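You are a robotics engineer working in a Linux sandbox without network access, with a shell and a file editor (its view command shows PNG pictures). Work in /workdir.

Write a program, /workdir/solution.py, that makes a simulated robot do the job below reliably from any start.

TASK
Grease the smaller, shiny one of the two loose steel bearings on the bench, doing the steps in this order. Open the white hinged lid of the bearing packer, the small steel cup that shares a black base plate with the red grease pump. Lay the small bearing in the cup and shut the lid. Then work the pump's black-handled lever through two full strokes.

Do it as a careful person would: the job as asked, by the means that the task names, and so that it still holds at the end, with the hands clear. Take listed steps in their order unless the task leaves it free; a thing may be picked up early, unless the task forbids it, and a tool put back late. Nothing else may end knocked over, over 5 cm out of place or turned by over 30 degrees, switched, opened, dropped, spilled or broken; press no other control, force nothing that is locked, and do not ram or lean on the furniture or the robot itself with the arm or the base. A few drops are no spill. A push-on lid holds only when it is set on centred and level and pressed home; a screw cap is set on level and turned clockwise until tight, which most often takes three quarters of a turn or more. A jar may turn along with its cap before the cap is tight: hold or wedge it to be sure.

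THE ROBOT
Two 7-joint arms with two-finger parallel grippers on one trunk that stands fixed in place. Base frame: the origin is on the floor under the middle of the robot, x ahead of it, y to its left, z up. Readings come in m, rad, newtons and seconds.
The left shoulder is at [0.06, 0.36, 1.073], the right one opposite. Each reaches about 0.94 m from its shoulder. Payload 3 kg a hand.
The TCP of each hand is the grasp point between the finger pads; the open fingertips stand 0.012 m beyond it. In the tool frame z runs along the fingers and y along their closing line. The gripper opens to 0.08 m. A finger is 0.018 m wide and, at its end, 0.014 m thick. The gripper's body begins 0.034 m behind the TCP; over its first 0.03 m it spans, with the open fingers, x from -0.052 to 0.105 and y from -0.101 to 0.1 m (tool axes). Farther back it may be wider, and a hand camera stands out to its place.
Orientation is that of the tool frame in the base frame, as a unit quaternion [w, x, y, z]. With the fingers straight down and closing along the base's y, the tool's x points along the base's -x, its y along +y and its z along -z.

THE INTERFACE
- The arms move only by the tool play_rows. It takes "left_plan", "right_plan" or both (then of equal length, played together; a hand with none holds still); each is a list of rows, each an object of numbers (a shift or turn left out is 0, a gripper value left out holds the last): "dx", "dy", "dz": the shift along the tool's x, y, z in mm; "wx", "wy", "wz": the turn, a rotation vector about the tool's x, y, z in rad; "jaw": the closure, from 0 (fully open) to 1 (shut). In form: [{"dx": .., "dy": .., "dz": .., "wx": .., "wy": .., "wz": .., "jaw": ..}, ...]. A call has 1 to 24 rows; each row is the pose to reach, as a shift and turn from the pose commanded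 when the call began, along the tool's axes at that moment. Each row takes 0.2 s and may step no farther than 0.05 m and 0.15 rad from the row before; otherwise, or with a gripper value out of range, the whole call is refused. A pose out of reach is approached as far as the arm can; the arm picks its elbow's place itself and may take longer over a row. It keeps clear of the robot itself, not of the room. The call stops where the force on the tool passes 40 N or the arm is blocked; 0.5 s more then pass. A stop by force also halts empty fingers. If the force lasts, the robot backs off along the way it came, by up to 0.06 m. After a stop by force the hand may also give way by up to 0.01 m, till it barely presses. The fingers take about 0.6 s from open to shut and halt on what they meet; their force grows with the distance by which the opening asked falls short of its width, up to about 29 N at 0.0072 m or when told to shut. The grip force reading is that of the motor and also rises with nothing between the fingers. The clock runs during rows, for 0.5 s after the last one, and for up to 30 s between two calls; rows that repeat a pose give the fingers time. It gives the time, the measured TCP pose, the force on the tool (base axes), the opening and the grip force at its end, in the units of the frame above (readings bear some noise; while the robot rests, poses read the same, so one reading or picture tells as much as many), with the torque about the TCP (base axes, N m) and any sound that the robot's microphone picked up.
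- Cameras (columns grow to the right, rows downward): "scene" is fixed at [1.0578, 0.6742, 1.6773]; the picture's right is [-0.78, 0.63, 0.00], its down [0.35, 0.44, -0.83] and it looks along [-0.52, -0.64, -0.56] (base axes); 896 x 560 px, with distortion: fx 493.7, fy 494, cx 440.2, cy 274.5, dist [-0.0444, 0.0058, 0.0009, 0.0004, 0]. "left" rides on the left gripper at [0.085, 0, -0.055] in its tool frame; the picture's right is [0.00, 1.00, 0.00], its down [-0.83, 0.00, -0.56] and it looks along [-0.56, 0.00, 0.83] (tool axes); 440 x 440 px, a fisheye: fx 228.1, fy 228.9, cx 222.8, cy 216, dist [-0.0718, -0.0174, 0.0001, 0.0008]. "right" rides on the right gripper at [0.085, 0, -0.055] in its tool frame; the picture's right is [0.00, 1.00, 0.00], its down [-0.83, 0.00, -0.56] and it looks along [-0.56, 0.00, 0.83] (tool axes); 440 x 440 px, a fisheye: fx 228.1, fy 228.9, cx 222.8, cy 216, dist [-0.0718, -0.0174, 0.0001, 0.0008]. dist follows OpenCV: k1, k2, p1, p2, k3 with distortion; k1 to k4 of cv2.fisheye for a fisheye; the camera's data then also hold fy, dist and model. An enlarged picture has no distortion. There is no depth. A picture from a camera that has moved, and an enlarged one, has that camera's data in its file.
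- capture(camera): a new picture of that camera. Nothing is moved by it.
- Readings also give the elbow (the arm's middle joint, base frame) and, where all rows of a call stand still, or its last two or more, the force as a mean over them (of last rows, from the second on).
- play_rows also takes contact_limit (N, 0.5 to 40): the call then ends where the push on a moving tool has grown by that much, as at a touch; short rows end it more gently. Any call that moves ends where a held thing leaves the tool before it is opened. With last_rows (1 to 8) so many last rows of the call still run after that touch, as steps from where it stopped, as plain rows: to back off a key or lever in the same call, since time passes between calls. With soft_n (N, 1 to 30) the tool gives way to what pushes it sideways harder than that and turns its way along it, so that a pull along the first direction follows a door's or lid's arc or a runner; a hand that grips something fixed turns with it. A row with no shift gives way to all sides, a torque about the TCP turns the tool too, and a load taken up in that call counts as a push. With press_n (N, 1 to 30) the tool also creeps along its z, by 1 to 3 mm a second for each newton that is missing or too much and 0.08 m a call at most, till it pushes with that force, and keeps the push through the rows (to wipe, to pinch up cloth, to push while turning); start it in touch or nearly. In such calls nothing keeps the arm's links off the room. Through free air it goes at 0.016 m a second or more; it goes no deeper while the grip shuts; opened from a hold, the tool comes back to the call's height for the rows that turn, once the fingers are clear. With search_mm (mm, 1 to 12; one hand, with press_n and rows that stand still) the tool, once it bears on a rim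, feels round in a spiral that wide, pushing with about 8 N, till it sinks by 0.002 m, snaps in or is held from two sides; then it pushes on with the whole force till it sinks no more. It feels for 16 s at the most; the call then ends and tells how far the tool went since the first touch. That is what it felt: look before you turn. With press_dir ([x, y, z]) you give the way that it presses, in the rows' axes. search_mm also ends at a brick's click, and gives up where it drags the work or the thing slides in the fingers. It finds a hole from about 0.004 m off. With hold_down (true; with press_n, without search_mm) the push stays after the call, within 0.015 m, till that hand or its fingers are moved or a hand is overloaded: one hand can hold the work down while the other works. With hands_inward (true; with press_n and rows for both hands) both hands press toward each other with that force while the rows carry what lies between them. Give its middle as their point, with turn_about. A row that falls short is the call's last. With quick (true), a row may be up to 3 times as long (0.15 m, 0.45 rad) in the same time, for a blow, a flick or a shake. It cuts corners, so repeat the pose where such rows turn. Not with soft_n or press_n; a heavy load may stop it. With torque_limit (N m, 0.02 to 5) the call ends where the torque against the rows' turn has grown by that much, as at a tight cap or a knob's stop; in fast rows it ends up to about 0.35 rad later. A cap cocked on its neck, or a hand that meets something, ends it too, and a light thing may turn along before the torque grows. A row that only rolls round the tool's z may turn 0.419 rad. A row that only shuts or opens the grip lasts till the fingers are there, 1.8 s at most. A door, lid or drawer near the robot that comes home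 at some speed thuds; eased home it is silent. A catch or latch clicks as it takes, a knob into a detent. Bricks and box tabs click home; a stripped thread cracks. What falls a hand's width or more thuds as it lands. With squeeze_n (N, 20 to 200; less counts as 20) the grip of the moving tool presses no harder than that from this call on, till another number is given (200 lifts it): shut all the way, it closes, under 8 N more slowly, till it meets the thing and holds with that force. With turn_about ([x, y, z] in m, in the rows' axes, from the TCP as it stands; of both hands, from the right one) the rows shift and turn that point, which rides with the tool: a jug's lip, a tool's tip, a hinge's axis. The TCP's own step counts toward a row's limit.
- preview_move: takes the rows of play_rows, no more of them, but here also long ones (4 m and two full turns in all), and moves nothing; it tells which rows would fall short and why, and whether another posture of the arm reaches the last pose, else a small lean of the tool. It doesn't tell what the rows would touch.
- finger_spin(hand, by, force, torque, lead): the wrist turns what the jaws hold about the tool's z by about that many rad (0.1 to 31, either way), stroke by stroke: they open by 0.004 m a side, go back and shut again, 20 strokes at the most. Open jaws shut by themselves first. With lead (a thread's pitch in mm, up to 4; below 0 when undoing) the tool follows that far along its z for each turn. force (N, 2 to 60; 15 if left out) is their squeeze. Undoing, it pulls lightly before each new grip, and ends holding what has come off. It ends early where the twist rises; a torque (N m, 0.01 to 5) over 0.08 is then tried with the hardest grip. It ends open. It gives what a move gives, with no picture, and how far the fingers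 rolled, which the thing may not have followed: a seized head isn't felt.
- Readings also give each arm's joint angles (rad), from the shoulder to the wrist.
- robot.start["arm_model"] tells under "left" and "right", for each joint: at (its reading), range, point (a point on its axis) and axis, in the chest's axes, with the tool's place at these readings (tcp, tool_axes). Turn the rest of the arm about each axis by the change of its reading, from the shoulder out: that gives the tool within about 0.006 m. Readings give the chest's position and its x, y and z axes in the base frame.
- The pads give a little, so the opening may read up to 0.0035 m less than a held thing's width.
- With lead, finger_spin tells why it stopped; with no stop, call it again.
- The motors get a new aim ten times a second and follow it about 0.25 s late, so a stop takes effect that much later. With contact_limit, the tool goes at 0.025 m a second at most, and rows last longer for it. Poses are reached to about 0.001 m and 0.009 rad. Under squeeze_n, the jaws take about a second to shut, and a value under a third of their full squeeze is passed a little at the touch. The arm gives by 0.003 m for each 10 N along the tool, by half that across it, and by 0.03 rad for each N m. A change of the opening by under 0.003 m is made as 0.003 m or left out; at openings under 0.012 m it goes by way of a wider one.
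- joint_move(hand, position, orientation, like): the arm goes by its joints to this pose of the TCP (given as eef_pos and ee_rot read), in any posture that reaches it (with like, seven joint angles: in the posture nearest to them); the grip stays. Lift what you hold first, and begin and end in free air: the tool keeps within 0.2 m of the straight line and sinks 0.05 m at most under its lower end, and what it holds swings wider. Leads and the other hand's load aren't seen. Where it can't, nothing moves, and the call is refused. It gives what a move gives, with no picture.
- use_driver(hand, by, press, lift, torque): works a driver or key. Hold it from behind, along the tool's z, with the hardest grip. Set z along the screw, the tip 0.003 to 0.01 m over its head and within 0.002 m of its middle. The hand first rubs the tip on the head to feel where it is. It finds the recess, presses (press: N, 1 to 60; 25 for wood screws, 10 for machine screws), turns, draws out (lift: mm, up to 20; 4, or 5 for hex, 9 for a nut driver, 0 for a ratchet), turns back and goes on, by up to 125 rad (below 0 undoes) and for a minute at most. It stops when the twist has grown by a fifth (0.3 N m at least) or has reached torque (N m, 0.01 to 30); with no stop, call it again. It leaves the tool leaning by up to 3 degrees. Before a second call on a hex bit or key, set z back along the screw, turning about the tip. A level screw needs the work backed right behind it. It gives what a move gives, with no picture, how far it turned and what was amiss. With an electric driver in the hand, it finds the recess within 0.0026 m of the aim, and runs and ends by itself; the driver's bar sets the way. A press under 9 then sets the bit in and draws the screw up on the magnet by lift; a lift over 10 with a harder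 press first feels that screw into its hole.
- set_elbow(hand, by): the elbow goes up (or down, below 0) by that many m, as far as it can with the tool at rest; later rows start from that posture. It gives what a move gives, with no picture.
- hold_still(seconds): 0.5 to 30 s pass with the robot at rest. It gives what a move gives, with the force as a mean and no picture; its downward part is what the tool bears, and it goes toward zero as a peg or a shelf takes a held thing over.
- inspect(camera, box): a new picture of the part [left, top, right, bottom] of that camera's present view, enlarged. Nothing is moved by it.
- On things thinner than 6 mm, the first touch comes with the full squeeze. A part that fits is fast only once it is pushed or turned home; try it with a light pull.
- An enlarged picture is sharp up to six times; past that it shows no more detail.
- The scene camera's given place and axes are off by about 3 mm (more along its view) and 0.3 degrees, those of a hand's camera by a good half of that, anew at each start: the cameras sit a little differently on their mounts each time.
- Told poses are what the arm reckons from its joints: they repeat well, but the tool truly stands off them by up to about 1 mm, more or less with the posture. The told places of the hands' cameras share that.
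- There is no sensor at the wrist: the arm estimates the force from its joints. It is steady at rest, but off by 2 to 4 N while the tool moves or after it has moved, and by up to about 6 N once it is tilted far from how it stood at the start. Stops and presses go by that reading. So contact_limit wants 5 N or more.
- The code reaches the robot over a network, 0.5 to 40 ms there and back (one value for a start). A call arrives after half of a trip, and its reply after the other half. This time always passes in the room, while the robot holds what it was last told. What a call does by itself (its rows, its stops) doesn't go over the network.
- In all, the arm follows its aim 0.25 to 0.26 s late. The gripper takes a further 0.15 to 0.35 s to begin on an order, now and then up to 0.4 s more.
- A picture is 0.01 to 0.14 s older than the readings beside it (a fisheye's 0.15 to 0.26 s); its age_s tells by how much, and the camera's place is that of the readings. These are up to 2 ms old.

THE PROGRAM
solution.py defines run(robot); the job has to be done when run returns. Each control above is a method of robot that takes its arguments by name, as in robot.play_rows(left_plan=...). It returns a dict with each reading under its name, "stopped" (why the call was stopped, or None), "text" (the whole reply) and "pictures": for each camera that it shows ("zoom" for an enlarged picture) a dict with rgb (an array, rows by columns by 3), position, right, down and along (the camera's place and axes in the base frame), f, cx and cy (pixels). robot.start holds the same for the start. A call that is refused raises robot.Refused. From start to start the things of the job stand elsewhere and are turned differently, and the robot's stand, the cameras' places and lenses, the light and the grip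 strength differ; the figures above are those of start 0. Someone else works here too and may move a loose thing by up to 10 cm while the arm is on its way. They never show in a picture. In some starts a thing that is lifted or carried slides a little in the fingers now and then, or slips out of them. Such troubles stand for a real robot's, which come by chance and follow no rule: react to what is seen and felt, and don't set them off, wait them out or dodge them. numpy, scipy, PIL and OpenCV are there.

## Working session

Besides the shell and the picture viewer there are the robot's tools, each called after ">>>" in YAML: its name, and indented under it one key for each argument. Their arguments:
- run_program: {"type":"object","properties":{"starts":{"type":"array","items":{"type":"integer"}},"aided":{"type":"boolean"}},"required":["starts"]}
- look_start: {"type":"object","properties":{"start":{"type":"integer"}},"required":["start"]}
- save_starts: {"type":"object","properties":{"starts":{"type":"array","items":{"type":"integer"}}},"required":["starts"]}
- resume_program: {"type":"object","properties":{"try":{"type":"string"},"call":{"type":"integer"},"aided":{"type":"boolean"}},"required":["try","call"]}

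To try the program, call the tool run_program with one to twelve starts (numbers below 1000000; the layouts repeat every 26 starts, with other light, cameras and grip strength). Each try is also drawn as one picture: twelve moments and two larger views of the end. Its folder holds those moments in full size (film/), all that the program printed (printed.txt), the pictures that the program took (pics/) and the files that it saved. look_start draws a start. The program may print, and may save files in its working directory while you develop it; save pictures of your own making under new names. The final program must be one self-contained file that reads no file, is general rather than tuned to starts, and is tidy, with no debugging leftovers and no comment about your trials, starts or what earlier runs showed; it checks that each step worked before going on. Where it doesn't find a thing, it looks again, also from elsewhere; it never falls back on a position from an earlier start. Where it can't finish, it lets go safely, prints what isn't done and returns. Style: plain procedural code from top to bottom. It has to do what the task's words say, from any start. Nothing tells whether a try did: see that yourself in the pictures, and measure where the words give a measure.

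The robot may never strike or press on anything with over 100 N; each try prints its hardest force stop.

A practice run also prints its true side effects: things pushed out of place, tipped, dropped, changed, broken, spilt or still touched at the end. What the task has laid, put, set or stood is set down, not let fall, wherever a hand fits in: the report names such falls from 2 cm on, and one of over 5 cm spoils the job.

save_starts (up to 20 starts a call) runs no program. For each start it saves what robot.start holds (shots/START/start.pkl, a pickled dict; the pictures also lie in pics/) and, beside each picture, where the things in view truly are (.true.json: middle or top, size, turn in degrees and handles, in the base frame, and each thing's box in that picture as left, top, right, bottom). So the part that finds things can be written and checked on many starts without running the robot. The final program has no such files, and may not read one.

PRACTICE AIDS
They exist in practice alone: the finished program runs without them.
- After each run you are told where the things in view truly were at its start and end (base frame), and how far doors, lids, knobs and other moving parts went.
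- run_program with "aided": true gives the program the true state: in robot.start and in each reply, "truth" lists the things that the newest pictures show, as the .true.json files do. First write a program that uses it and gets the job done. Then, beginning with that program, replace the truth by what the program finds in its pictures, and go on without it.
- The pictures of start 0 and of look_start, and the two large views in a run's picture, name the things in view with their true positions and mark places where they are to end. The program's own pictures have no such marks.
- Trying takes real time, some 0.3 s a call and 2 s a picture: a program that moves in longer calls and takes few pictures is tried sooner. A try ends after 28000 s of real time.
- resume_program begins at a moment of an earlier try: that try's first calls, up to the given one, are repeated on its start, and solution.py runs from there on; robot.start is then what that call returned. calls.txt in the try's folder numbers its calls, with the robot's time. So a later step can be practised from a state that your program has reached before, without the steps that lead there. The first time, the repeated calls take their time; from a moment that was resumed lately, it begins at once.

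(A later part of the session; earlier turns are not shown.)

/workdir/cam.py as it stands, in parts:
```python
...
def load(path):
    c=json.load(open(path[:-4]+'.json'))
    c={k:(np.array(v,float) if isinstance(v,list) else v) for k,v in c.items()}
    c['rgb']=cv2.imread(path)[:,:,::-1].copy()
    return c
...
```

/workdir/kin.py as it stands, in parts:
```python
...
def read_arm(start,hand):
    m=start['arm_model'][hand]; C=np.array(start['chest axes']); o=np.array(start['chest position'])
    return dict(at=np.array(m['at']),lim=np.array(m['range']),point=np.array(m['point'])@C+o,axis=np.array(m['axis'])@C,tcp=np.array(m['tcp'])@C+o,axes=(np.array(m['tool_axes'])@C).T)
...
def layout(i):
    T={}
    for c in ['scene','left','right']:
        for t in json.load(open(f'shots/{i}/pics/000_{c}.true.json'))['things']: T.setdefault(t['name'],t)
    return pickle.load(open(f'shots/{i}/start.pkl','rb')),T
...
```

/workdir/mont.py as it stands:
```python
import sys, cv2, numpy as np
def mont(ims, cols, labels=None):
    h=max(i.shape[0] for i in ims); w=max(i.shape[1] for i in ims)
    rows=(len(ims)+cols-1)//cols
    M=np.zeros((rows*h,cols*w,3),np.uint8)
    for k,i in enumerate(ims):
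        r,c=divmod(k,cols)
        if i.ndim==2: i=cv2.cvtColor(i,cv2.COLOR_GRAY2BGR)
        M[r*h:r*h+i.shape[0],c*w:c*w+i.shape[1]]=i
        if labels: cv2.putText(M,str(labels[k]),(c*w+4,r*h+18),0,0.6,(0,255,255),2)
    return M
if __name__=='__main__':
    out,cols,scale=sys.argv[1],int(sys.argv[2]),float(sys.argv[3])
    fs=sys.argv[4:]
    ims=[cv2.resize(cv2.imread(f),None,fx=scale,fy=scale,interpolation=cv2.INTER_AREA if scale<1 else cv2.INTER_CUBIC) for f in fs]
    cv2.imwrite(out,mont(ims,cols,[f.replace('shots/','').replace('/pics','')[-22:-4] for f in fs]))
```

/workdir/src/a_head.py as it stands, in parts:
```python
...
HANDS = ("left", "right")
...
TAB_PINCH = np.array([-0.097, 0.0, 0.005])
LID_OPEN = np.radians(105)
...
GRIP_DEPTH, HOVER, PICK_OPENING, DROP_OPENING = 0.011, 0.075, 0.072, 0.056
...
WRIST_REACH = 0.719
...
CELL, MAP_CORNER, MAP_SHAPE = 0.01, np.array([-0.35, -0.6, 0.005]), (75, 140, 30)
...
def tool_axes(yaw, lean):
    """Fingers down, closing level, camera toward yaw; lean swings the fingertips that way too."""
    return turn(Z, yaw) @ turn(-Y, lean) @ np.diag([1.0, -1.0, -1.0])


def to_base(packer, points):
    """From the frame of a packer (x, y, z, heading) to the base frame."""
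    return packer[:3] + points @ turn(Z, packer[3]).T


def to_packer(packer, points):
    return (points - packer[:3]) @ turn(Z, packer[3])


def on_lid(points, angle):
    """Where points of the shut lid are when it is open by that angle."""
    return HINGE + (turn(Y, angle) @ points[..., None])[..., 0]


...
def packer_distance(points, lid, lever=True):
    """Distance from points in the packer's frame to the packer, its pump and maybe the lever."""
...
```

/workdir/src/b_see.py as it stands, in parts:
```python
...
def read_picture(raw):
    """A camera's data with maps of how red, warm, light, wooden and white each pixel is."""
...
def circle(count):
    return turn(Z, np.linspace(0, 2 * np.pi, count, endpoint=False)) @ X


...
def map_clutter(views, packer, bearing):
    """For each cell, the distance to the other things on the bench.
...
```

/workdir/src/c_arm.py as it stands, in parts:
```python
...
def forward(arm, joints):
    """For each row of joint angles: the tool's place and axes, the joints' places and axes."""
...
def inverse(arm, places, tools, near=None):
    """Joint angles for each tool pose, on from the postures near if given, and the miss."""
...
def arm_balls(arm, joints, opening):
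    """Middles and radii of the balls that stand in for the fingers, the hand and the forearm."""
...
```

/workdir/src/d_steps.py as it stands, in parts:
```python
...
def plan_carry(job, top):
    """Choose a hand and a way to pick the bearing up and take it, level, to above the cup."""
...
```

```bash
cd /workdir; cat > pr.sh <<'EOF'
#!/bin/bash
# pr.sh runs/DIR : compact log
sed -e "s/np.float[0-9]*//g; s/array//g; s/'bearing p'/lid/; s/'wheel bea'/b/; s/'grease pu'/lev/; s/the force on the tool //; s/; the commanded pose.*//; s/stops so far.*//; s/  */ /g" $1/printed.txt | grep -v '^ *$' | cut -c1-190
EOF
chmod +x pr.sh; for s in 1 4 23; do echo "== $s"; ./pr.sh runs/011_start$s | grep -v capture; done; echo == 12; ./pr.sh runs/011_start12 | grep -v capture | tail -62
```

```text
== 1
find_packer [0.7s]: (('err mm/deg', ([-10., -4., 8., 1.])), (0.75))
fit_packer [0.1s]: (([0.744 , 0.017 , 0.907 , 0.0032]), ('err mm/deg', ([-6. , -3. , 7. , 0.2])), (0.27))
choose_path [0.1s]: ('left', 91, ([ 0.47, 0.18, -0.05, 1.74, -0.41, 1.21, -1.53]), (0.125))
 #1 t=5.0 join l dj=0.00 p=[-0.0891 0.1504 0.217 ] F=[-0.4, -2.0, 0.5] w=0.08 g=0.1 
choose_path [0.1s]: ('left', 80, ([ 0.56, 0.58, 0. , 1.21, -0.4 , 1.29, -1.69]), (0.037))
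 #4 t=7.8 join l dj=0.03 p=[-0.0207 0.0091 0.1967] F=[0.5, -0.7, 1.5] w=0.08 g=0.1 
choose_path [0.1s]: ('left', 52, ([ 0.56, 0.09, -0.03, 2.19, -1.82, 0.47, -1. ]), (0.082))
 #7 t=11.7 join l dj=0.02 p=[-0.1349 0.04 0.1385] F=[1.2, -3.0, 0.7] w=0.08 g=0.1 
fit_packer [0.2s]: (([ 0.751 , 0.0188, 0.9008, -0.0018]), ('err mm/deg', ([ 1. , -1.2, 0.8, -0.1])), (0.27))
lid_angle [0.0s]: 28.6
survey [1.7s]: left
choose_path [0.2s]: ('left', 2, ([ 0.33, 0.29, 0.2 , 1.9 , -0.89, 0.49, -1.93]), (0.012))
 #10 t=14.2 play l n=1 p=[-0.1421 0.0375 0.1455] F=[1.2, -3.1, 0.6] w=0.0519 g=0.2 
 #11 t=16.3 join l dj=0.03 p=[-0.0727 0.0004 0.1611] F=[1.4, -0.5, 1.1] w=0.0519 g=0.1 
 #12 t=18.8 play l n=3 p=[-0.0413 -0.0001 0.123 ] F=[1.4, -1.3, 1.2] w=0.0519 g=0.1 
 #13 t=20.2 play l n=1 p=[-0.041 -0.0001 0.123 ] F=[1.5, -1.5, 1.2] w=0.0 g=23.3 
 #14 t=21.5 play l n=1 p=[-0.041 -0.0001 0.123 ] F=[1.5, -1.7, 1.0] w=0.0516 g=0.1 
 #15 t=22.8 play l n=3 p=[-0.0793 0.0004 0.1689] F=[4.0, -1.7, -0.5] w=0.0516 g=0.0 
lid_angle [0.0s]: 4.6
choose_path [0.2s]: ('left', 2, ([ 0.3 , 0.31, 0.23, 1.95, -1.03, 0.45, -1.79]), (0.012))
 #19 t=25.0 play l n=1 p=[-0.0791 0.0003 0.1687] F=[4.1, -1.6, -0.6] w=0.0516 g=0.1 
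 #20 t=26.0 join l dj=0.01 p=[-0.0859 0.0002 0.123 ] F=[1.5, -0.6, 2.4] w=0.0516 g=0.1 
 #21 t=28.5 play l n=3 p=[-0.0546 -0.0002 0.0848] F=[1.1, -2.2, -0.1] w=0.0516 g=0.1 
 #22 t=30.2 play l n=1 p=[-0.0544 0.0007 0.0843] F=[-1.4, 0.0, -0.1] w=0.0299 g=29.8 
 #23 t=35.1 play l n=22 p=[0.0625 0.0009 0.1709] F=[-1.3, 1.2, 5.3] w=0.0299 g=29.6 
 #24 t=37.3 play l n=10 p=[0.0711 0.0011 0.1683] F=[-1.5, -0.6, -0.3] w=0.0299 g=29.9 stopped in row 8 (left hand): changed by as much as was asked
 #25 t=38.5 play l n=1 p=[0.0711 0.0011 0.1683] F=[-0.1, -1.7, 0.1] w=0.0519 g=0.1 
 #26 t=39.8 play l n=3 p=[0.0325 0.001 0.2143] F=[0.9, -1.6, 0.7] w=0.0519 g=0.0 
lid_angle [0.0s]: 92.8
choose_path [0.2s]: ('left', 2, ([ 0.44, 0.47, 0.04, 1.53, -0.6 , 0.58, -2.26]), (0.012))
 #30 t=41.9 play l n=1 p=[0.0327 0.0007 0.2141] F=[1.2, -1.7, 0.6] w=0.0519 g=0.0 
 #31 t=43.1 join l dj=0.03 p=[ 0.0198 -0.0002 0.2066] F=[1.0, -2.0, 0.0] w=0.0519 g=0.0 
 #32 t=45.7 play l n=3 p=[0.0521 0.0002 0.1683] F=[0.6, 0.1, 1.0] w=0.0519 g=0.0 
 #33 t=46.8 play l n=1 p=[0.0521 0. 0.1687] F=[0.8, 0.4, 1.0] w=0.0 g=21.9 
 #34 t=48.2 play l n=1 p=[0.0521 0. 0.1687] F=[0.9, 0.4, 0.9] w=0.0519 g=0.1 
 #35 t=49.5 play l n=3 p=[ 0.0125 -0.0001 0.2147] F=[0.9, -1.9, -0.2] w=0.0519 g=0.1 
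lid_angle [0.0s]: 87.1
Stopped, as the lid stays at 87 degrees. Not done: open the lid, lay the small bearing in the cup, shut the lid, work the lever through two strokes.
 #39 t=55.4 join l dj=0.00 p=[-0.4434 0.1149 0.573 ] F=[0.5, -1.3, 1.0] w=0.0519 g=0.2 
== 4
find_packer [0.7s]: (('err mm/deg', ([-2. , -2. , -4. , -2.3])), (0.79))
fit_packer [0.1s]: (([ 0.7485, 0.067 , 0.9005, -0.01 ]), ('err mm/deg', ([-1.5, -3. , 0.5, -0.6])), (0.31))
choose_path [0.1s]: ('left', 7, ([ 0.01, 0.09, -0.02, 2.05, 1.16, 0.86, 1.33]), (0.053))
 #1 t=3.6 join l dj=0.07 p=[-0.0638 0.2072 0.1991] F=[0.7, -0.2, 2.3] w=0.08 g=0.1 
choose_path [0.1s]: ('left', 6, ([0.23, 0.36, 0.01, 1.73, 0.94, 0.69, 1.68]), (0.039))
 #4 t=6.8 join l dj=0.02 p=[0.0105 0.0692 0.1809] F=[0.2, -0.6, 0.4] w=0.08 g=0.1 
choose_path [0.1s]: ('left', 19, ([0.4 , 0.06, 0.05, 2.23, 2.08, 0.34, 0.86]), (0.078))
 #7 t=10.9 join l dj=0.05 p=[-0.1367 0.0365 0.1389] F=[-1.5, -0.7, 0.9] w=0.08 g=0.0 
fit_packer [0.2s]: (([0.7498, 0.069 , 0.903 , 0.0025]), ('err mm/deg', ([-0.2, -1. , 3. , 0.1])), (0.3))
lid_angle [0.0s]: 0.0
survey [1.8s]: left
choose_path [0.2s]: ('left', 2, ([ 0.43, 0.25, 0. , 2.06, -0.99, 0.33, -1.83]), (0.012))
 #10 t=13.4 play l n=1 p=[-0.1374 0.0362 0.1363] F=[-1.4, -0.6, 0.9] w=0.052 g=0.0 
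 #11 t=18.3 join l dj=0.04 p=[-0.0865 -0.0001 0.1154] F=[-0.8, 1.7, 0.6] w=0.052 g=0.1 
 #12 t=20.8 play l n=3 p=[-0.0549 0.0003 0.0774] F=[0.8, 1.4, -0.9] w=0.052 g=0.0 
 #13 t=22.1 play l n=1 p=[-0.055 0.0007 0.0775] F=[-1.4, 3.4, -0.6] w=0.0299 g=31.6 
 #14 t=27.0 play l n=22 p=[0.0619 0.0006 0.1648] F=[-3.5, 3.7, -6.8] w=0.0299 g=31.3 
 #15 t=29.0 play l n=10 p=[0.069 0.0007 0.1627] F=[-4.3, 4.4, -5.1] w=0.0298 g=30.8 stopped in row 7 (left hand): changed by as much as was asked
 #16 t=31.0 play l n=1 p=[0.0691 0.0005 0.1629] F=[0.7, -0.1, -0.8] w=0.0518 g=0.0 
 #17 t=32.1 play l n=3 p=[0.031 0.0004 0.2104] F=[0.9, 0.0, 0.0] w=0.0518 g=0.2 
lid_angle [0.0s]: 105.4
find_bearing [0.5s]: ((([0.8518, 0.3235, 0.917 ]), 'err mm', ([ 0.8, -1.5, 3. ])), 0.6)
plan_carry [1.8s]: ('left', 'margin', (-0.001), 'lean', 22, 'yaws', [75, 45], 'mid', ([0.0513, 0.1271, 0.203 ]), 'bearing', ([0.1026, 0.2542, 0.014 ]))
Stopped, as there is no room to take the small bearing. Not done: lay the small bearing in the cup, shut the lid, work the lever through two strokes.
 #26 t=42.3 join l dj=0.05 p=[-0.3829 0.1169 0.536 ] F=[-1.4, -1.4, -1.5] w=0.0518 g=0.1 
== 23
find_packer [0.7s]: (('err mm/deg', ([ 2. , -4. , -8. , 3.5])), (0.85))
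fit_packer [0.2s]: (([ 0.689 , -0.5215, 0.896 , -0.7836]), ('err mm/deg', ([ 3. , -5.5, -4. , 0.1])), (0.33))
choose_path [0.1s]: ('right', 18, ([ 0.27, 0.75, -0. , 1.05, -0.87, 1.64, -1.23]), (0.031))
 #1 t=4.1 join r dj=0.01 p=[-0.0658 0.2062 0.1997] F=[-1.0, -0.3, -1.7] w=0.08 g=0.0 
choose_path [0.1s]: ('right', 6, ([ 0.06, 0.6 , -0.05, 1.28, -0.72, 1.54, -1.16]), (0.089))
 #4 t=6.5 join r dj=0.01 p=[0.0096 0.0677 0.1809] F=[0.3, 1.3, -2.1] w=0.08 g=0.1 
choose_path [0.1s]: ('right', 31, ([ 0.21, 0.15, -0.01, 2.18, -1.32, 1.26, -0.86]), (0.08))
 #7 t=9.8 join r dj=0.03 p=[-0.1243 0.0308 0.1406] F=[-0.8, -0.6, -1.8] w=0.08 g=0.1 
fit_packer [0.1s]: (([ 0.686 , -0.518 , 0.901 , -0.7861]), ('err mm/deg', ([-0., -2., 1., -0.])), (0.31))
lid_angle [0.0s]: 0.0
survey [1.8s]: right
choose_path [0.2s]: ('right', 0, ([-0. , 0.02, -0.15, 2.31, -0.69, 0.48, -1.95]), (-0.02))
Stopped, as the lid is out of reach. Not done: open the lid, lay the small bearing in the cup, shut the lid, work the lever through two strokes.
 #10 t=13.7 join r dj=0.01 p=[-0.2946 -0.1624 0.5556] F=[0.1, 0.1, -0.4] w=0.08 g=0.1 
== 12
plan_carry [1.9s]: ('left', 'margin', (0.017), 'lean', 38, 'yaws', [45, -15], 'mid', ([-0.0811, 0.0566, 0.1035]), 'bearing', ([-0.1623, 0.1133, 0.014 ]))
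 #39 t=53.8 play l n=1 p=[-0.1568 0.196 0.0926] F=[1.0, 0.6, -0.9] w=0.072 g=0.0 
 #40 t=57.1 join l dj=0.05 p=[-0.1583 0.1109 0.1932] F=[0.5, 0.3, -0.4] w=0.072 g=0.1 
 #41 t=58.2 join l dj=0.01 p=[-0.1624 0.1134 0.0932] F=[0.3, -1.2, 0.4] w=0.072 g=0.1 
find_bearing [0.0s]: ((([0.686 , 0.1328, 0.914 ]), 'err mm', ([-2. , -1.2, 0. ])), 0.47)
 #44 t=62.0 play l n=11 p=[-0.1623 0.1131 0.0427] F=[0.9, -1.1, -0.3] w=0.072 g=0.1 
find_bearing [0.0s]: ((([0.6865, 0.1333, 0.914 ]), 'err mm', ([-1.5, -0.7, 0. ])), 0.37)
 #47 t=64.7 play l n=6 p=[-0.1614 0.1132 0.018 ] F=[-0.4, -0.8, -0.6] w=0.072 g=0.0 
 #48 t=66.3 play l n=1 p=[-0.1613 0.1132 0.018 ] F=[-0.5, -0.9, -0.5] w=0.0468 g=38.1 
pick_bearing [0.1s]: True
 #49 t=71.7 play l n=24 p=[-0.0264 0.0191 0.1104] F=[-1.1, -1.4, -2.0] w=0.0468 g=38.5 
 #50 t=73.0 play l n=4 p=[ 0.0004 -0.0001 0.1141] F=[-0.6, -1.0, -2.2] w=0.0461 g=35.7 
fit_bearing [0.1s]: ((([0.8475, 0.0187, 1.01 ]), 'err mm', ([-2.5, -1.3, -0. ])), ([-0.0175, 0.07 ]), 'moved', ([-0.5, -1. , -0. ]))
 #53 t=74.8 play l n=1 p=[0.001 0.0011 0.1148] F=[0.1, 0.6, -2.0] w=0.0461 g=36.3 
 #54 t=77.7 play l n=12 p=[0.0001 0.0003 0.0804] F=[1.2, -0.1, -0.4] w=0.0461 g=35.9 
 #55 t=78.6 play l n=1 p=[0.0001 0.0002 0.0806] F=[1.3, -0.8, 0.9] w=0.0562 g=0.0 
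 #56 t=79.5 play l n=2 p=[0.0003 0.0008 0.1154] F=[-0.4, -0.9, -0.7] w=0.0562 g=0.0 
 #57 t=80.2 play l n=1 p=[0.0003 0.0008 0.1154] F=[-0.4, -1.1, -0.9] w=0.0562 g=0.0 
find_bearing [0.0s]: ((([0.852 , 0.0178, 0.964 ]), 'err mm', ([-2. , -1.2, 0. ])), 0.27)
fit_bearing [0.1s]: ((([0.851 , 0.0178, 0.9652]), 'err mm', ([-3. , -1.2, 1.2])), ([ 0.0438, -0.0087]), 'moved', ([-1. , 0. , 1.2]))
bearing_in_cup [0.1s]: True
choose_path [0.2s]: ('left', 5, ([ 0.36, 0.83, 0.07, 1.08, -0.91, 0.47, -2.08]), (0.003))
 #60 t=82.5 play l n=1 p=[0.0003 0.0008 0.1154] F=[-0.4, -1.0, -0.8] w=0.0522 g=0.0 
 #61 t=84.7 join l dj=0.01 p=[0.0187 0.0045 0.3243] F=[0.1, -2.7, -1.7] w=0.0522 g=0.0 
 #62 t=85.7 join l dj=0.01 p=[ 0.0306 -0.0009 0.1928] F=[1.1, 0.6, -0.3] w=0.0522 g=0.0 
 #63 t=88.2 play l n=3 p=[ 0.0718 -0.0005 0.1635] F=[0.5, -1.5, -0.1] w=0.0522 g=0.1 
 #64 t=89.8 play l n=1 p=[ 0.0719 -0.0009 0.1635] F=[0.4, -4.1, -0.1] w=0.0299 g=37.2 
 #65 t=94.7 play l n=22 p=[-0.0498 -0.0006 0.0872] F=[13.3, -8.6, 0.7] w=0.0299 g=38.0 
 #66 t=96.9 play l n=10 p=[-0.0506 -0.0005 0.0814] F=[1.0, -3.3, 0.1] w=0.0299 g=38.3 stopped in row 8 (left hand): changed by as much as was asked
 #67 t=98.8 play l n=1 p=[-0.0503 -0.0004 0.0824] F=[0.2, -1.6, -0.1] w=0.0518 g=0.0 
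 #68 t=100.1 play l n=4 p=[-0.1006 -0.0003 0.1156] F=[1.9, -2.1, -0.9] w=0.0518 g=0.1 
lid_angle [0.0s]: 0.0
choose_path [0.1s]: ('right', 6, ([ 0.36, 0.49, 0.03, 0.97, -0.04, 1.61, 0.38]), (0.044))
 #72 t=102.4 play r n=1 p=[-0.4585 -0.1453 0.5028] F=[-0.6, -1.0, -1.2] w=0.0601 g=0.1 
 #73 t=106.0 join l dj=0.03 p=[-0.542 0.1185 0.5851] F=[1.0, 0.5, 1.4] w=0.0518 g=0.0 
 #74 t=108.1 join r dj=0.01 p=[-0.1377 -0.1296 0.3417] F=[-1.0, -1.5, 0.0] w=0.0601 g=0.1 
 #75 t=111.0 play r n=3 p=[-0.1328 -0.1297 0.2817] F=[-0.7, -0.4, 0.8] w=0.0601 g=0.1 
 #76 t=112.7 play r n=1 p=[-0.1328 -0.1281 0.2818] F=[-0.1, 2.1, 0.4] w=0.0202 g=37.9 
 #77 t=116.1 play r n=14 p=[-0.1494 -0.1281 0.2108] F=[-1.1, 1.1, 17.1] w=0.0202 g=37.8 
 #78 t=116.8 play r n=1 p=[-0.1497 -0.1282 0.2081] F=[-0.1, 0.5, 18.1] w=0.0202 g=38.1 
 #79 t=117.5 play r n=1 p=[-0.1496 -0.1282 0.205 ] F=[0.0, -0.1, 19.1] w=0.0202 g=37.9 
 #80 t=118.2 play r n=1 p=[-0.1498 -0.1282 0.2017] F=[1.1, 0.1, 18.0] w=0.0202 g=37.7 
 #81 t=118.9 play r n=1 p=[-0.1496 -0.1282 0.1992] F=[0.8, 1.4, 17.9] w=0.0202 g=37.2 
 #82 t=119.6 play r n=1 p=[-0.1495 -0.1282 0.1958] F=[0.3, 2.1, 19.1] w=0.0202 g=37.9 
 #83 t=120.4 play r n=1 p=[-0.1495 -0.1283 0.1927] F=[0.6, -0.2, 18.2] w=0.0202 g=37.7 heard: thud
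 #84 t=121.1 play r n=1 p=[-0.1491 -0.1282 0.1894] F=[-2.6, -1.4, 19.4] w=0.0202 g=38.4 
 #85 t=121.9 play r n=1 p=[-0.1493 -0.1282 0.1957] F=[3.6, -1.6, 12.6] w=0.0202 g=37.4 stopped in row 1 (right hand): passed its limit at 40 N (the readings are from after the stop)
 #86 t=125.4 play r n=15 p=[-0.1336 -0.1283 0.2805] F=[3.1, 4.0, 5.1] w=0.0202 g=38.0 
stroke [0.1s]: True
 #87 t=128.7 play r n=14 p=[-0.1502 -0.1282 0.2043] F=[-3.4, -1.6, 17.3] w=0.0202 g=38.3 
 #88 t=129.4 play r n=1 p=[-0.1503 -0.1282 0.2012] F=[-3.1, -1.8, 17.8] w=0.0202 g=38.1 
 #89 t=130.2 play r n=1 p=[-0.15 -0.1282 0.1985] F=[-3.6, 0.0, 19.5] w=0.0202 g=37.9 
 #90 t=130.9 play r n=1 p=[-0.15 -0.1283 0.1952] F=[-2.9, 0.5, 19.5] w=0.0202 g=37.9 
 #91 t=131.6 play r n=1 p=[-0.1499 -0.1281 0.1921] F=[-2.1, -1.4, 18.8] w=0.0202 g=38.3 heard: thud 
 #92 t=132.3 play r n=1 p=[-0.1494 -0.1283 0.1891] F=[-2.6, -0.7, 18.8] w=0.0202 g=37.7 
 #93 t=133.0 play r n=1 p=[-0.1493 -0.1283 0.1891] F=[-3.4, -0.6, 25.9] w=0.0202 g=38.1 
 #94 t=136.5 play r n=15 p=[-0.1344 -0.1283 0.2802] F=[1.0, 3.1, 7.1] w=0.0202 g=38.2 
stroke [0.0s]: True
 #95 t=138.5 play r n=1 p=[-0.1337 -0.1282 0.2814] F=[-0.5, -1.1, -0.3] w=0.0601 g=0.0 
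 #96 t=139.8 play r n=4 p=[-0.1416 -0.13 0.335 ] F=[-0.2, -1.7, -0.8] w=0.0601 g=0.0 
The bearing is greased.
 #97 t=141.8 join r dj=0.01 p=[-0.4586 -0.1451 0.5023] F=[-1.2, 0.0, 0.3] w=0.0601 g=0.1 
```

```bash
cd /workdir; python3 mont.py view/a.png 4 1 $(ls runs/011_start1/pics/*_left.png | tail -7) $(ls runs/011_start12/pics/*_left.png | tail -5)
```

```text
(no output)
```

View /workdir/view/a.png

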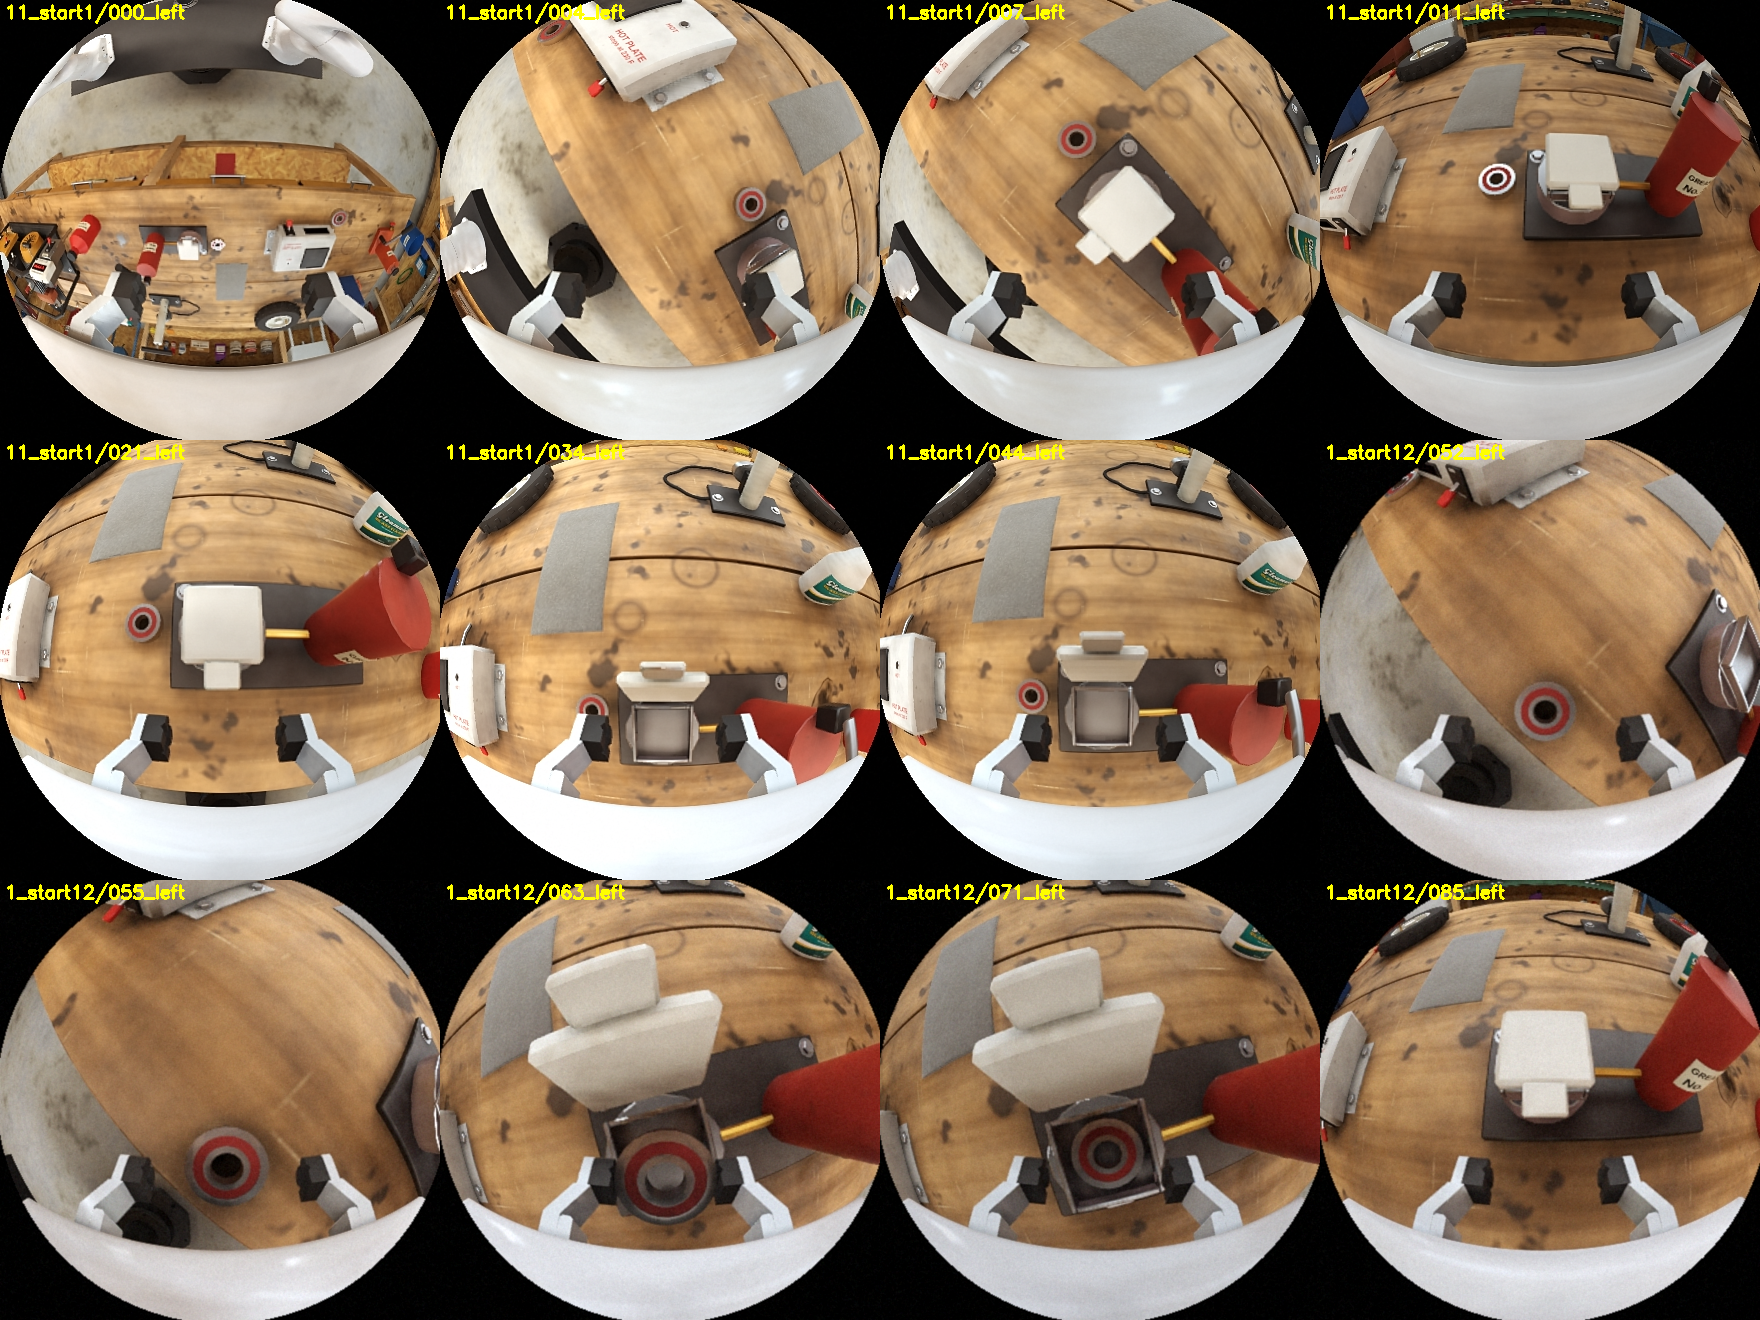

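```bash
cd /workdir; cat > off.py <<'EOF'
import glob, time, sys, re, pickle
for _n in ['a_head','b_see','c_arm','d_steps']: exec(open(f'/workdir/src/{_n}.py').read())
from cam import load
from kin import layout
from mont import mont
np.set_printoptions(precision=3,suppress=True,linewidth=220)
def pics(run):
    fs=sorted(glob.glob(run+'/pics/*.png')); return fs
def view_of(f):
    v=read_picture(load(f)); v.file=f; return v
def mkjob(i):
    s,T=layout(i%26)
    job=SimpleNamespace(now=s,arms={h:read_arm(s,h) for h in HANDS},lid=0.0,clutter=np.ones(MAP_SHAPE),hand='right' if i%26==23 else 'left')
    job.packer=np.array([*T['packer cup']['top'][:2],0.9,np.radians(T['packer cup']['yaw']+90)])
    return job,T
def why(job,hand,joints,opening,lid,fingers=True):
    m,r=arm_balls(job.arms[hand],joints[None],opening); P=to_packer(job.packer,m[0])
    cl=ndimage.map_coordinates(job.clutter,(P-MAP_CORNER).T/CELL,order=1,cval=1.0)-r; pk=packer_distance(P,lid)-r; k0=0 if fingers else 6
    a=k0+pk[k0:].argmin(); b=cl.argmin(); arm=job.arms[hand]
    sp=np.minimum(joints-arm.limits[0],arm.limits[1]-joints)
    return f'packer {pk[a]:.3f} ball {a}/{len(r)} at {P[a]} | clutter {cl[b]:.3f} ball {b} at {P[b]} | spare j{sp.argmin()} {sp.min():.2f} reach {WRIST_REACH-np.linalg.norm(forward(arm,joints[None])[2][0,4]-arm.points[0]):.3f}'
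def hmap(D,pts=(),k=5):
    im=cv2.resize(cv2.applyColorMap(np.uint8((D<0).sum(2)*12).clip(0,255),cv2.COLORMAP_TURBO),None,fx=k,fy=k,interpolation=0)
    for q in [0*Z,*pts]:
        c=((q-MAP_CORNER)/CELL+0.5)*k; cv2.circle(im,(int(c[1]),int(c[0])),int(2.4*k),(255,255,255),1)
    return im
EOF
cat > t1.py <<'EOF'
exec(open('off.py').read())
job,T=mkjob(23)
leans=np.radians(np.arange(20,71,10)); tools=tool_axes(job.packer[3],leans)
near=None
for ang in np.radians([0,0,50,105]):
    tab=to_base(job.packer,on_lid(TAB_PINCH,ang))
    pl=np.broadcast_to(tab,(len(tools),3))-(0.05*tools[...,2] if near is None else 0)
    near,miss=inverse(job.arms['right'],pl,tools,near)
    for l,q,m in zip(leans,near,miss): print(round(np.degrees(ang)),round(np.degrees(l)),q.round(2),f'{m:.4f}',why(job,'right',q,0.052,ang,False))
ims=[]
for run,i in [('runs/011_start4',4),('runs/011_start1',1),('runs/011_start12',12),('runs/011_start23',23)]:
    job,T=mkjob(i); V=[view_of(f) for f in pics(run)[:6]]; top=np.array(T['wheel bearing']['centre'])+0.007*Z
    job.clutter=map_clutter(V,job.packer,top); ims.append(hmap(job.clutter,[to_packer(job.packer,top)])); job.lid=LID_OPEN
    if i==4:
        p=plan_carry(job,top); print(p.margin,p.lean)
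        q=inverse(job.arms[p.hand],(p.way[0][0]-HOVER*Z)[None],p.way[0][1][None],p.posture[None])[0][0]; print(why(job,p.hand,q,PICK_OPENING,job.lid))
cv2.imwrite('view/a.png',mont(ims,2))
EOF
python3 t1.py
```

```text
0 20 [ 0.02  0.05 -0.17  2.22 -0.34  0.61 -2.25] 0.0000 packer 0.002 ball 46/53 at [-0.195 -0.068  0.3  ] | clutter 0.940 ball 46 at [-0.195 -0.068  0.3  ] | spare j3 0.81 reach 0.257
0 30 [-0.    0.02 -0.15  2.31 -0.69  0.48 -1.94] 0.0000 packer 0.005 ball 46/53 at [-0.211 -0.082  0.284] | clutter 0.940 ball 46 at [-0.211 -0.082  0.284] | spare j3 0.73 reach 0.281
0 40 [-0.03  0.01 -0.13  2.35 -1.13  0.43 -1.53] 0.0000 packer 0.009 ball 46/53 at [-0.218 -0.088  0.276] | clutter 0.940 ball 46 at [-0.218 -0.088  0.276] | spare j3 0.69 reach 0.292
0 50 [-0.03  0.01 -0.1   2.36 -1.54  0.49 -1.14] 0.0000 packer 0.023 ball 46/53 at [-0.228 -0.08   0.27 ] | clutter 0.940 ball 46 at [-0.228 -0.08   0.27 ] | spare j3 0.67 reach 0.296
0 60 [ 0.    0.02 -0.07  2.4  -1.83  0.63 -0.84] 0.0000 packer 0.051 ball 46/53 at [-0.248 -0.065  0.257] | clutter 0.940 ball 52 at [-0.318 -0.147  0.264] | spare j3 0.64 reach 0.305
0 70 [ 0.04  0.05 -0.04  2.44 -2.02  0.83 -0.63] 0.0000 packer 0.079 ball 22/53 at [-0.141  0.     0.121] | clutter 0.940 ball 46 at [-0.272 -0.052  0.232] | spare j3 0.60 reach 0.318
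0 20 [ 0.    0.17 -0.18  2.21 -0.35  0.51 -2.24] 0.0000 packer 0.011 ball 46/53 at [-0.177 -0.069  0.253] | clutter 0.940 ball 46 at [-0.177 -0.069  0.253] | spare j3 0.83 reach 0.253
0 30 [-0.02  0.15 -0.18  2.26 -0.75  0.38 -1.89] 0.0000 packer 0.010 ball 46/53 at [-0.183 -0.083  0.242] | clutter 0.940 ball 46 at [-0.183 -0.083  0.242] | spare j3 0.77 reach 0.267
0 40 [-0.06  0.15 -0.15  2.26 -1.24  0.36 -1.45] 0.0000 packer 0.007 ball 46/53 at [-0.18  -0.087  0.243] | clutter 0.940 ball 46 at [-0.18  -0.087  0.243] | spare j3 0.78 reach 0.267
0 50 [-0.06  0.15 -0.13  2.26 -1.65  0.44 -1.06] 0.0000 packer 0.015 ball 46/53 at [-0.186 -0.077  0.243] | clutter 0.940 ball 46 at [-0.186 -0.077  0.243] | spare j3 0.78 reach 0.266
0 60 [-0.03  0.15 -0.1   2.28 -1.92  0.59 -0.78] 0.0000 packer 0.030 ball 22/53 at [-0.089  0.     0.11 ] | clutter 0.940 ball 46 at [-0.203 -0.062  0.235] | spare j3 0.76 reach 0.272
0 70 [ 0.    0.17 -0.08  2.32 -2.09  0.78 -0.59] 0.0000 packer 0.030 ball 22/53 at [-0.094  0.     0.104] | clutter 0.940 ball 46 at [-0.224 -0.049  0.217] | spare j3 0.72 reach 0.283
50 20 [-0.03  0.14 -0.17  2.04 -0.26  0.69 -2.38] 0.0000 packer 0.001 ball 46/53 at [-0.147 -0.061  0.322] | clutter 0.940 ball 46 at [-0.147 -0.061  0.322] | spare j3 1.00 reach 0.208
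50 30 [-0.07  0.11 -0.14  2.13 -0.55  0.52 -2.13] 0.0000 packer -0.015 ball 46/53 at [-0.161 -0.074  0.305] | clutter 0.940 ball 46 at [-0.161 -0.074  0.305] | spare j3 0.91 reach 0.231
50 40 [-0.09  0.1  -0.13  2.17 -0.94  0.42 -1.79] 0.0000 packer -0.025 ball 46/53 at [-0.164 -0.086  0.296] | clutter 0.940 ball 46 at [-0.164 -0.086  0.296] | spare j3 0.87 reach 0.242
50 50 [-0.09  0.1  -0.14  2.17 -1.38  0.42 -1.39] 0.0000 packer -0.026 ball 46/53 at [-0.165 -0.086  0.295] | clutter 0.940 ball 46 at [-0.165 -0.086  0.295] | spare j3 0.86 reach 0.244
50 60 [-0.06  0.1  -0.13  2.18 -1.75  0.5  -1.04] 0.0000 packer -0.013 ball 46/53 at [-0.173 -0.076  0.292] | clutter 0.940 ball 46 at [-0.173 -0.076  0.292] | spare j3 0.85 reach 0.246
50 70 [-0.03  0.1  -0.11  2.21 -2.    0.66 -0.78] 0.0000 packer 0.009 ball 46/53 at [-0.19  -0.062  0.279] | clutter 0.940 ball 46 at [-0.19  -0.062  0.279] | spare j3 0.82 reach 0.254
105 20 [-0.1   0.35 -0.19  1.72 -0.15  0.78 -2.53] 0.0000 packer -0.003 ball 47/53 at [-0.15  -0.094  0.361] | clutter 0.940 ball 46 at [-0.067 -0.05   0.334] | spare j6 1.11 reach 0.134
105 30 [-0.13  0.3  -0.15  1.84 -0.39  0.57 -2.34] 0.0000 packer -0.020 ball 47/53 at [-0.166 -0.107  0.347] | clutter 0.940 ball 46 at [-0.085 -0.063  0.313] | spare j5 1.15 reach 0.161
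105 40 [-0.16  0.28 -0.14  1.91 -0.74  0.42 -2.03] 0.0000 packer -0.033 ball 47/53 at [-0.171 -0.12   0.337] | clutter 0.940 ball 46 at [-0.091 -0.079  0.298] | spare j5 1.00 reach 0.178
105 50 [-0.16  0.28 -0.16  1.93 -1.19  0.35 -1.62] 0.0000 packer -0.037 ball 47/53 at [-0.17  -0.127  0.334] | clutter 0.940 ball 46 at [-0.089 -0.088  0.294] | spare j5 0.93 reach 0.181
105 60 [-0.13  0.28 -0.18  1.92 -1.64  0.39 -1.19] 0.0000 packer -0.034 ball 47/53 at [-0.171 -0.122  0.336] | clutter 0.940 ball 46 at [-0.091 -0.082  0.296] | spare j5 0.97 reach 0.179
105 70 [-0.1   0.28 -0.17  1.94 -1.99  0.52 -0.86] 0.0000 packer -0.034 ball 52/53 at [-0.181 -0.14   0.279] | clutter 0.940 ball 46 at [-0.103 -0.067  0.289] | spare j4 0.88 reach 0.184
0.0014693731066806048 0.2617993877991494
packer 0.112 ball 45/53 at [0.056 0.177 0.136] | clutter 0.003 ball 39 at [0.101 0.328 0.107] | spare j1 0.66 reach 0.009
```

View /workdir/view/a.png

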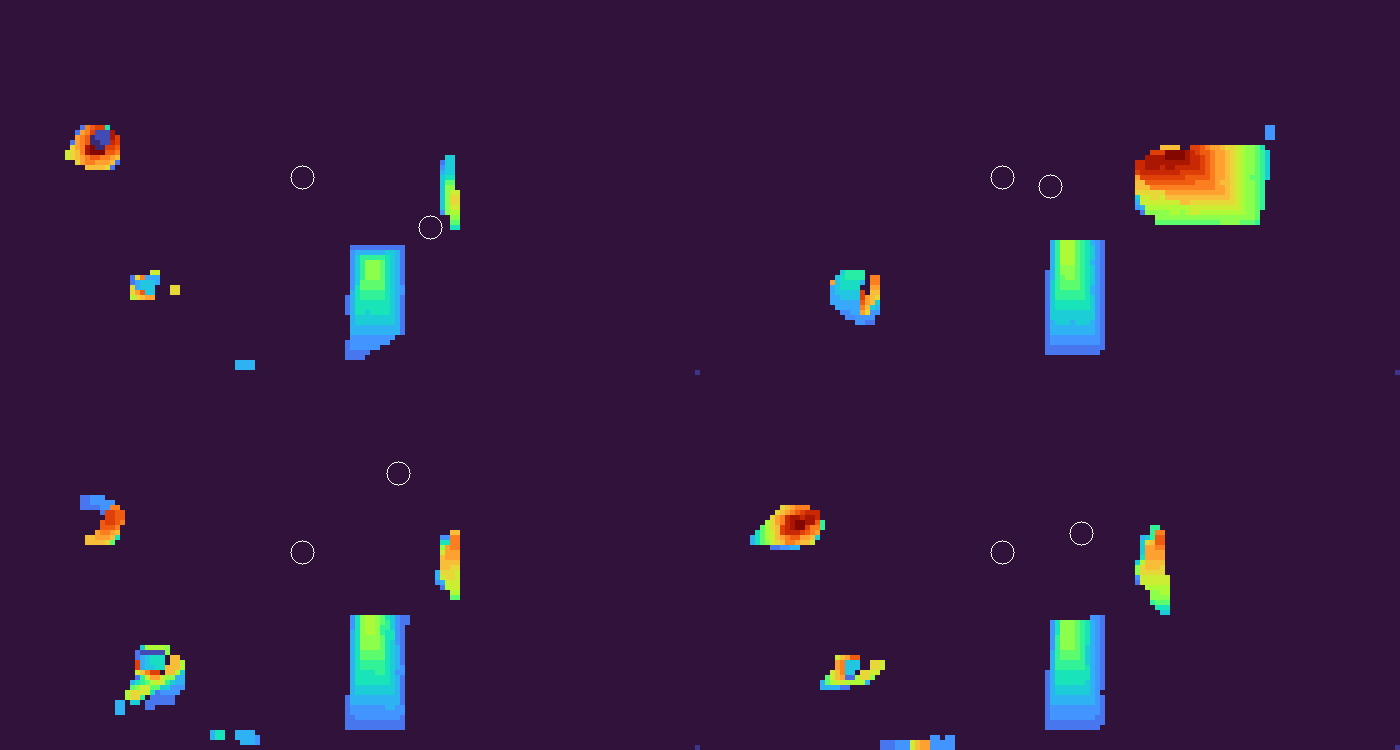

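```bash
cd /workdir; cat > t2.py <<'EOF'
exec(open('off.py').read())
ims=[]
for run in ['runs/011_start4','runs/011_start12','runs/011_start23']:
    for f in pics(run)[3:6]+[p for p in pics(run)[6:] if 'scene' not in p][:1]:
        v=view_of(f); im=cv2.imread(f); im[v.bare>0.4]=im[v.bare>0.4]*[0.3,1,0.3]; ims.append(im)
cv2.imwrite('view/a.png',mont(ims,4))
EOF
python3 t2.py
```

```text
(no output)
```

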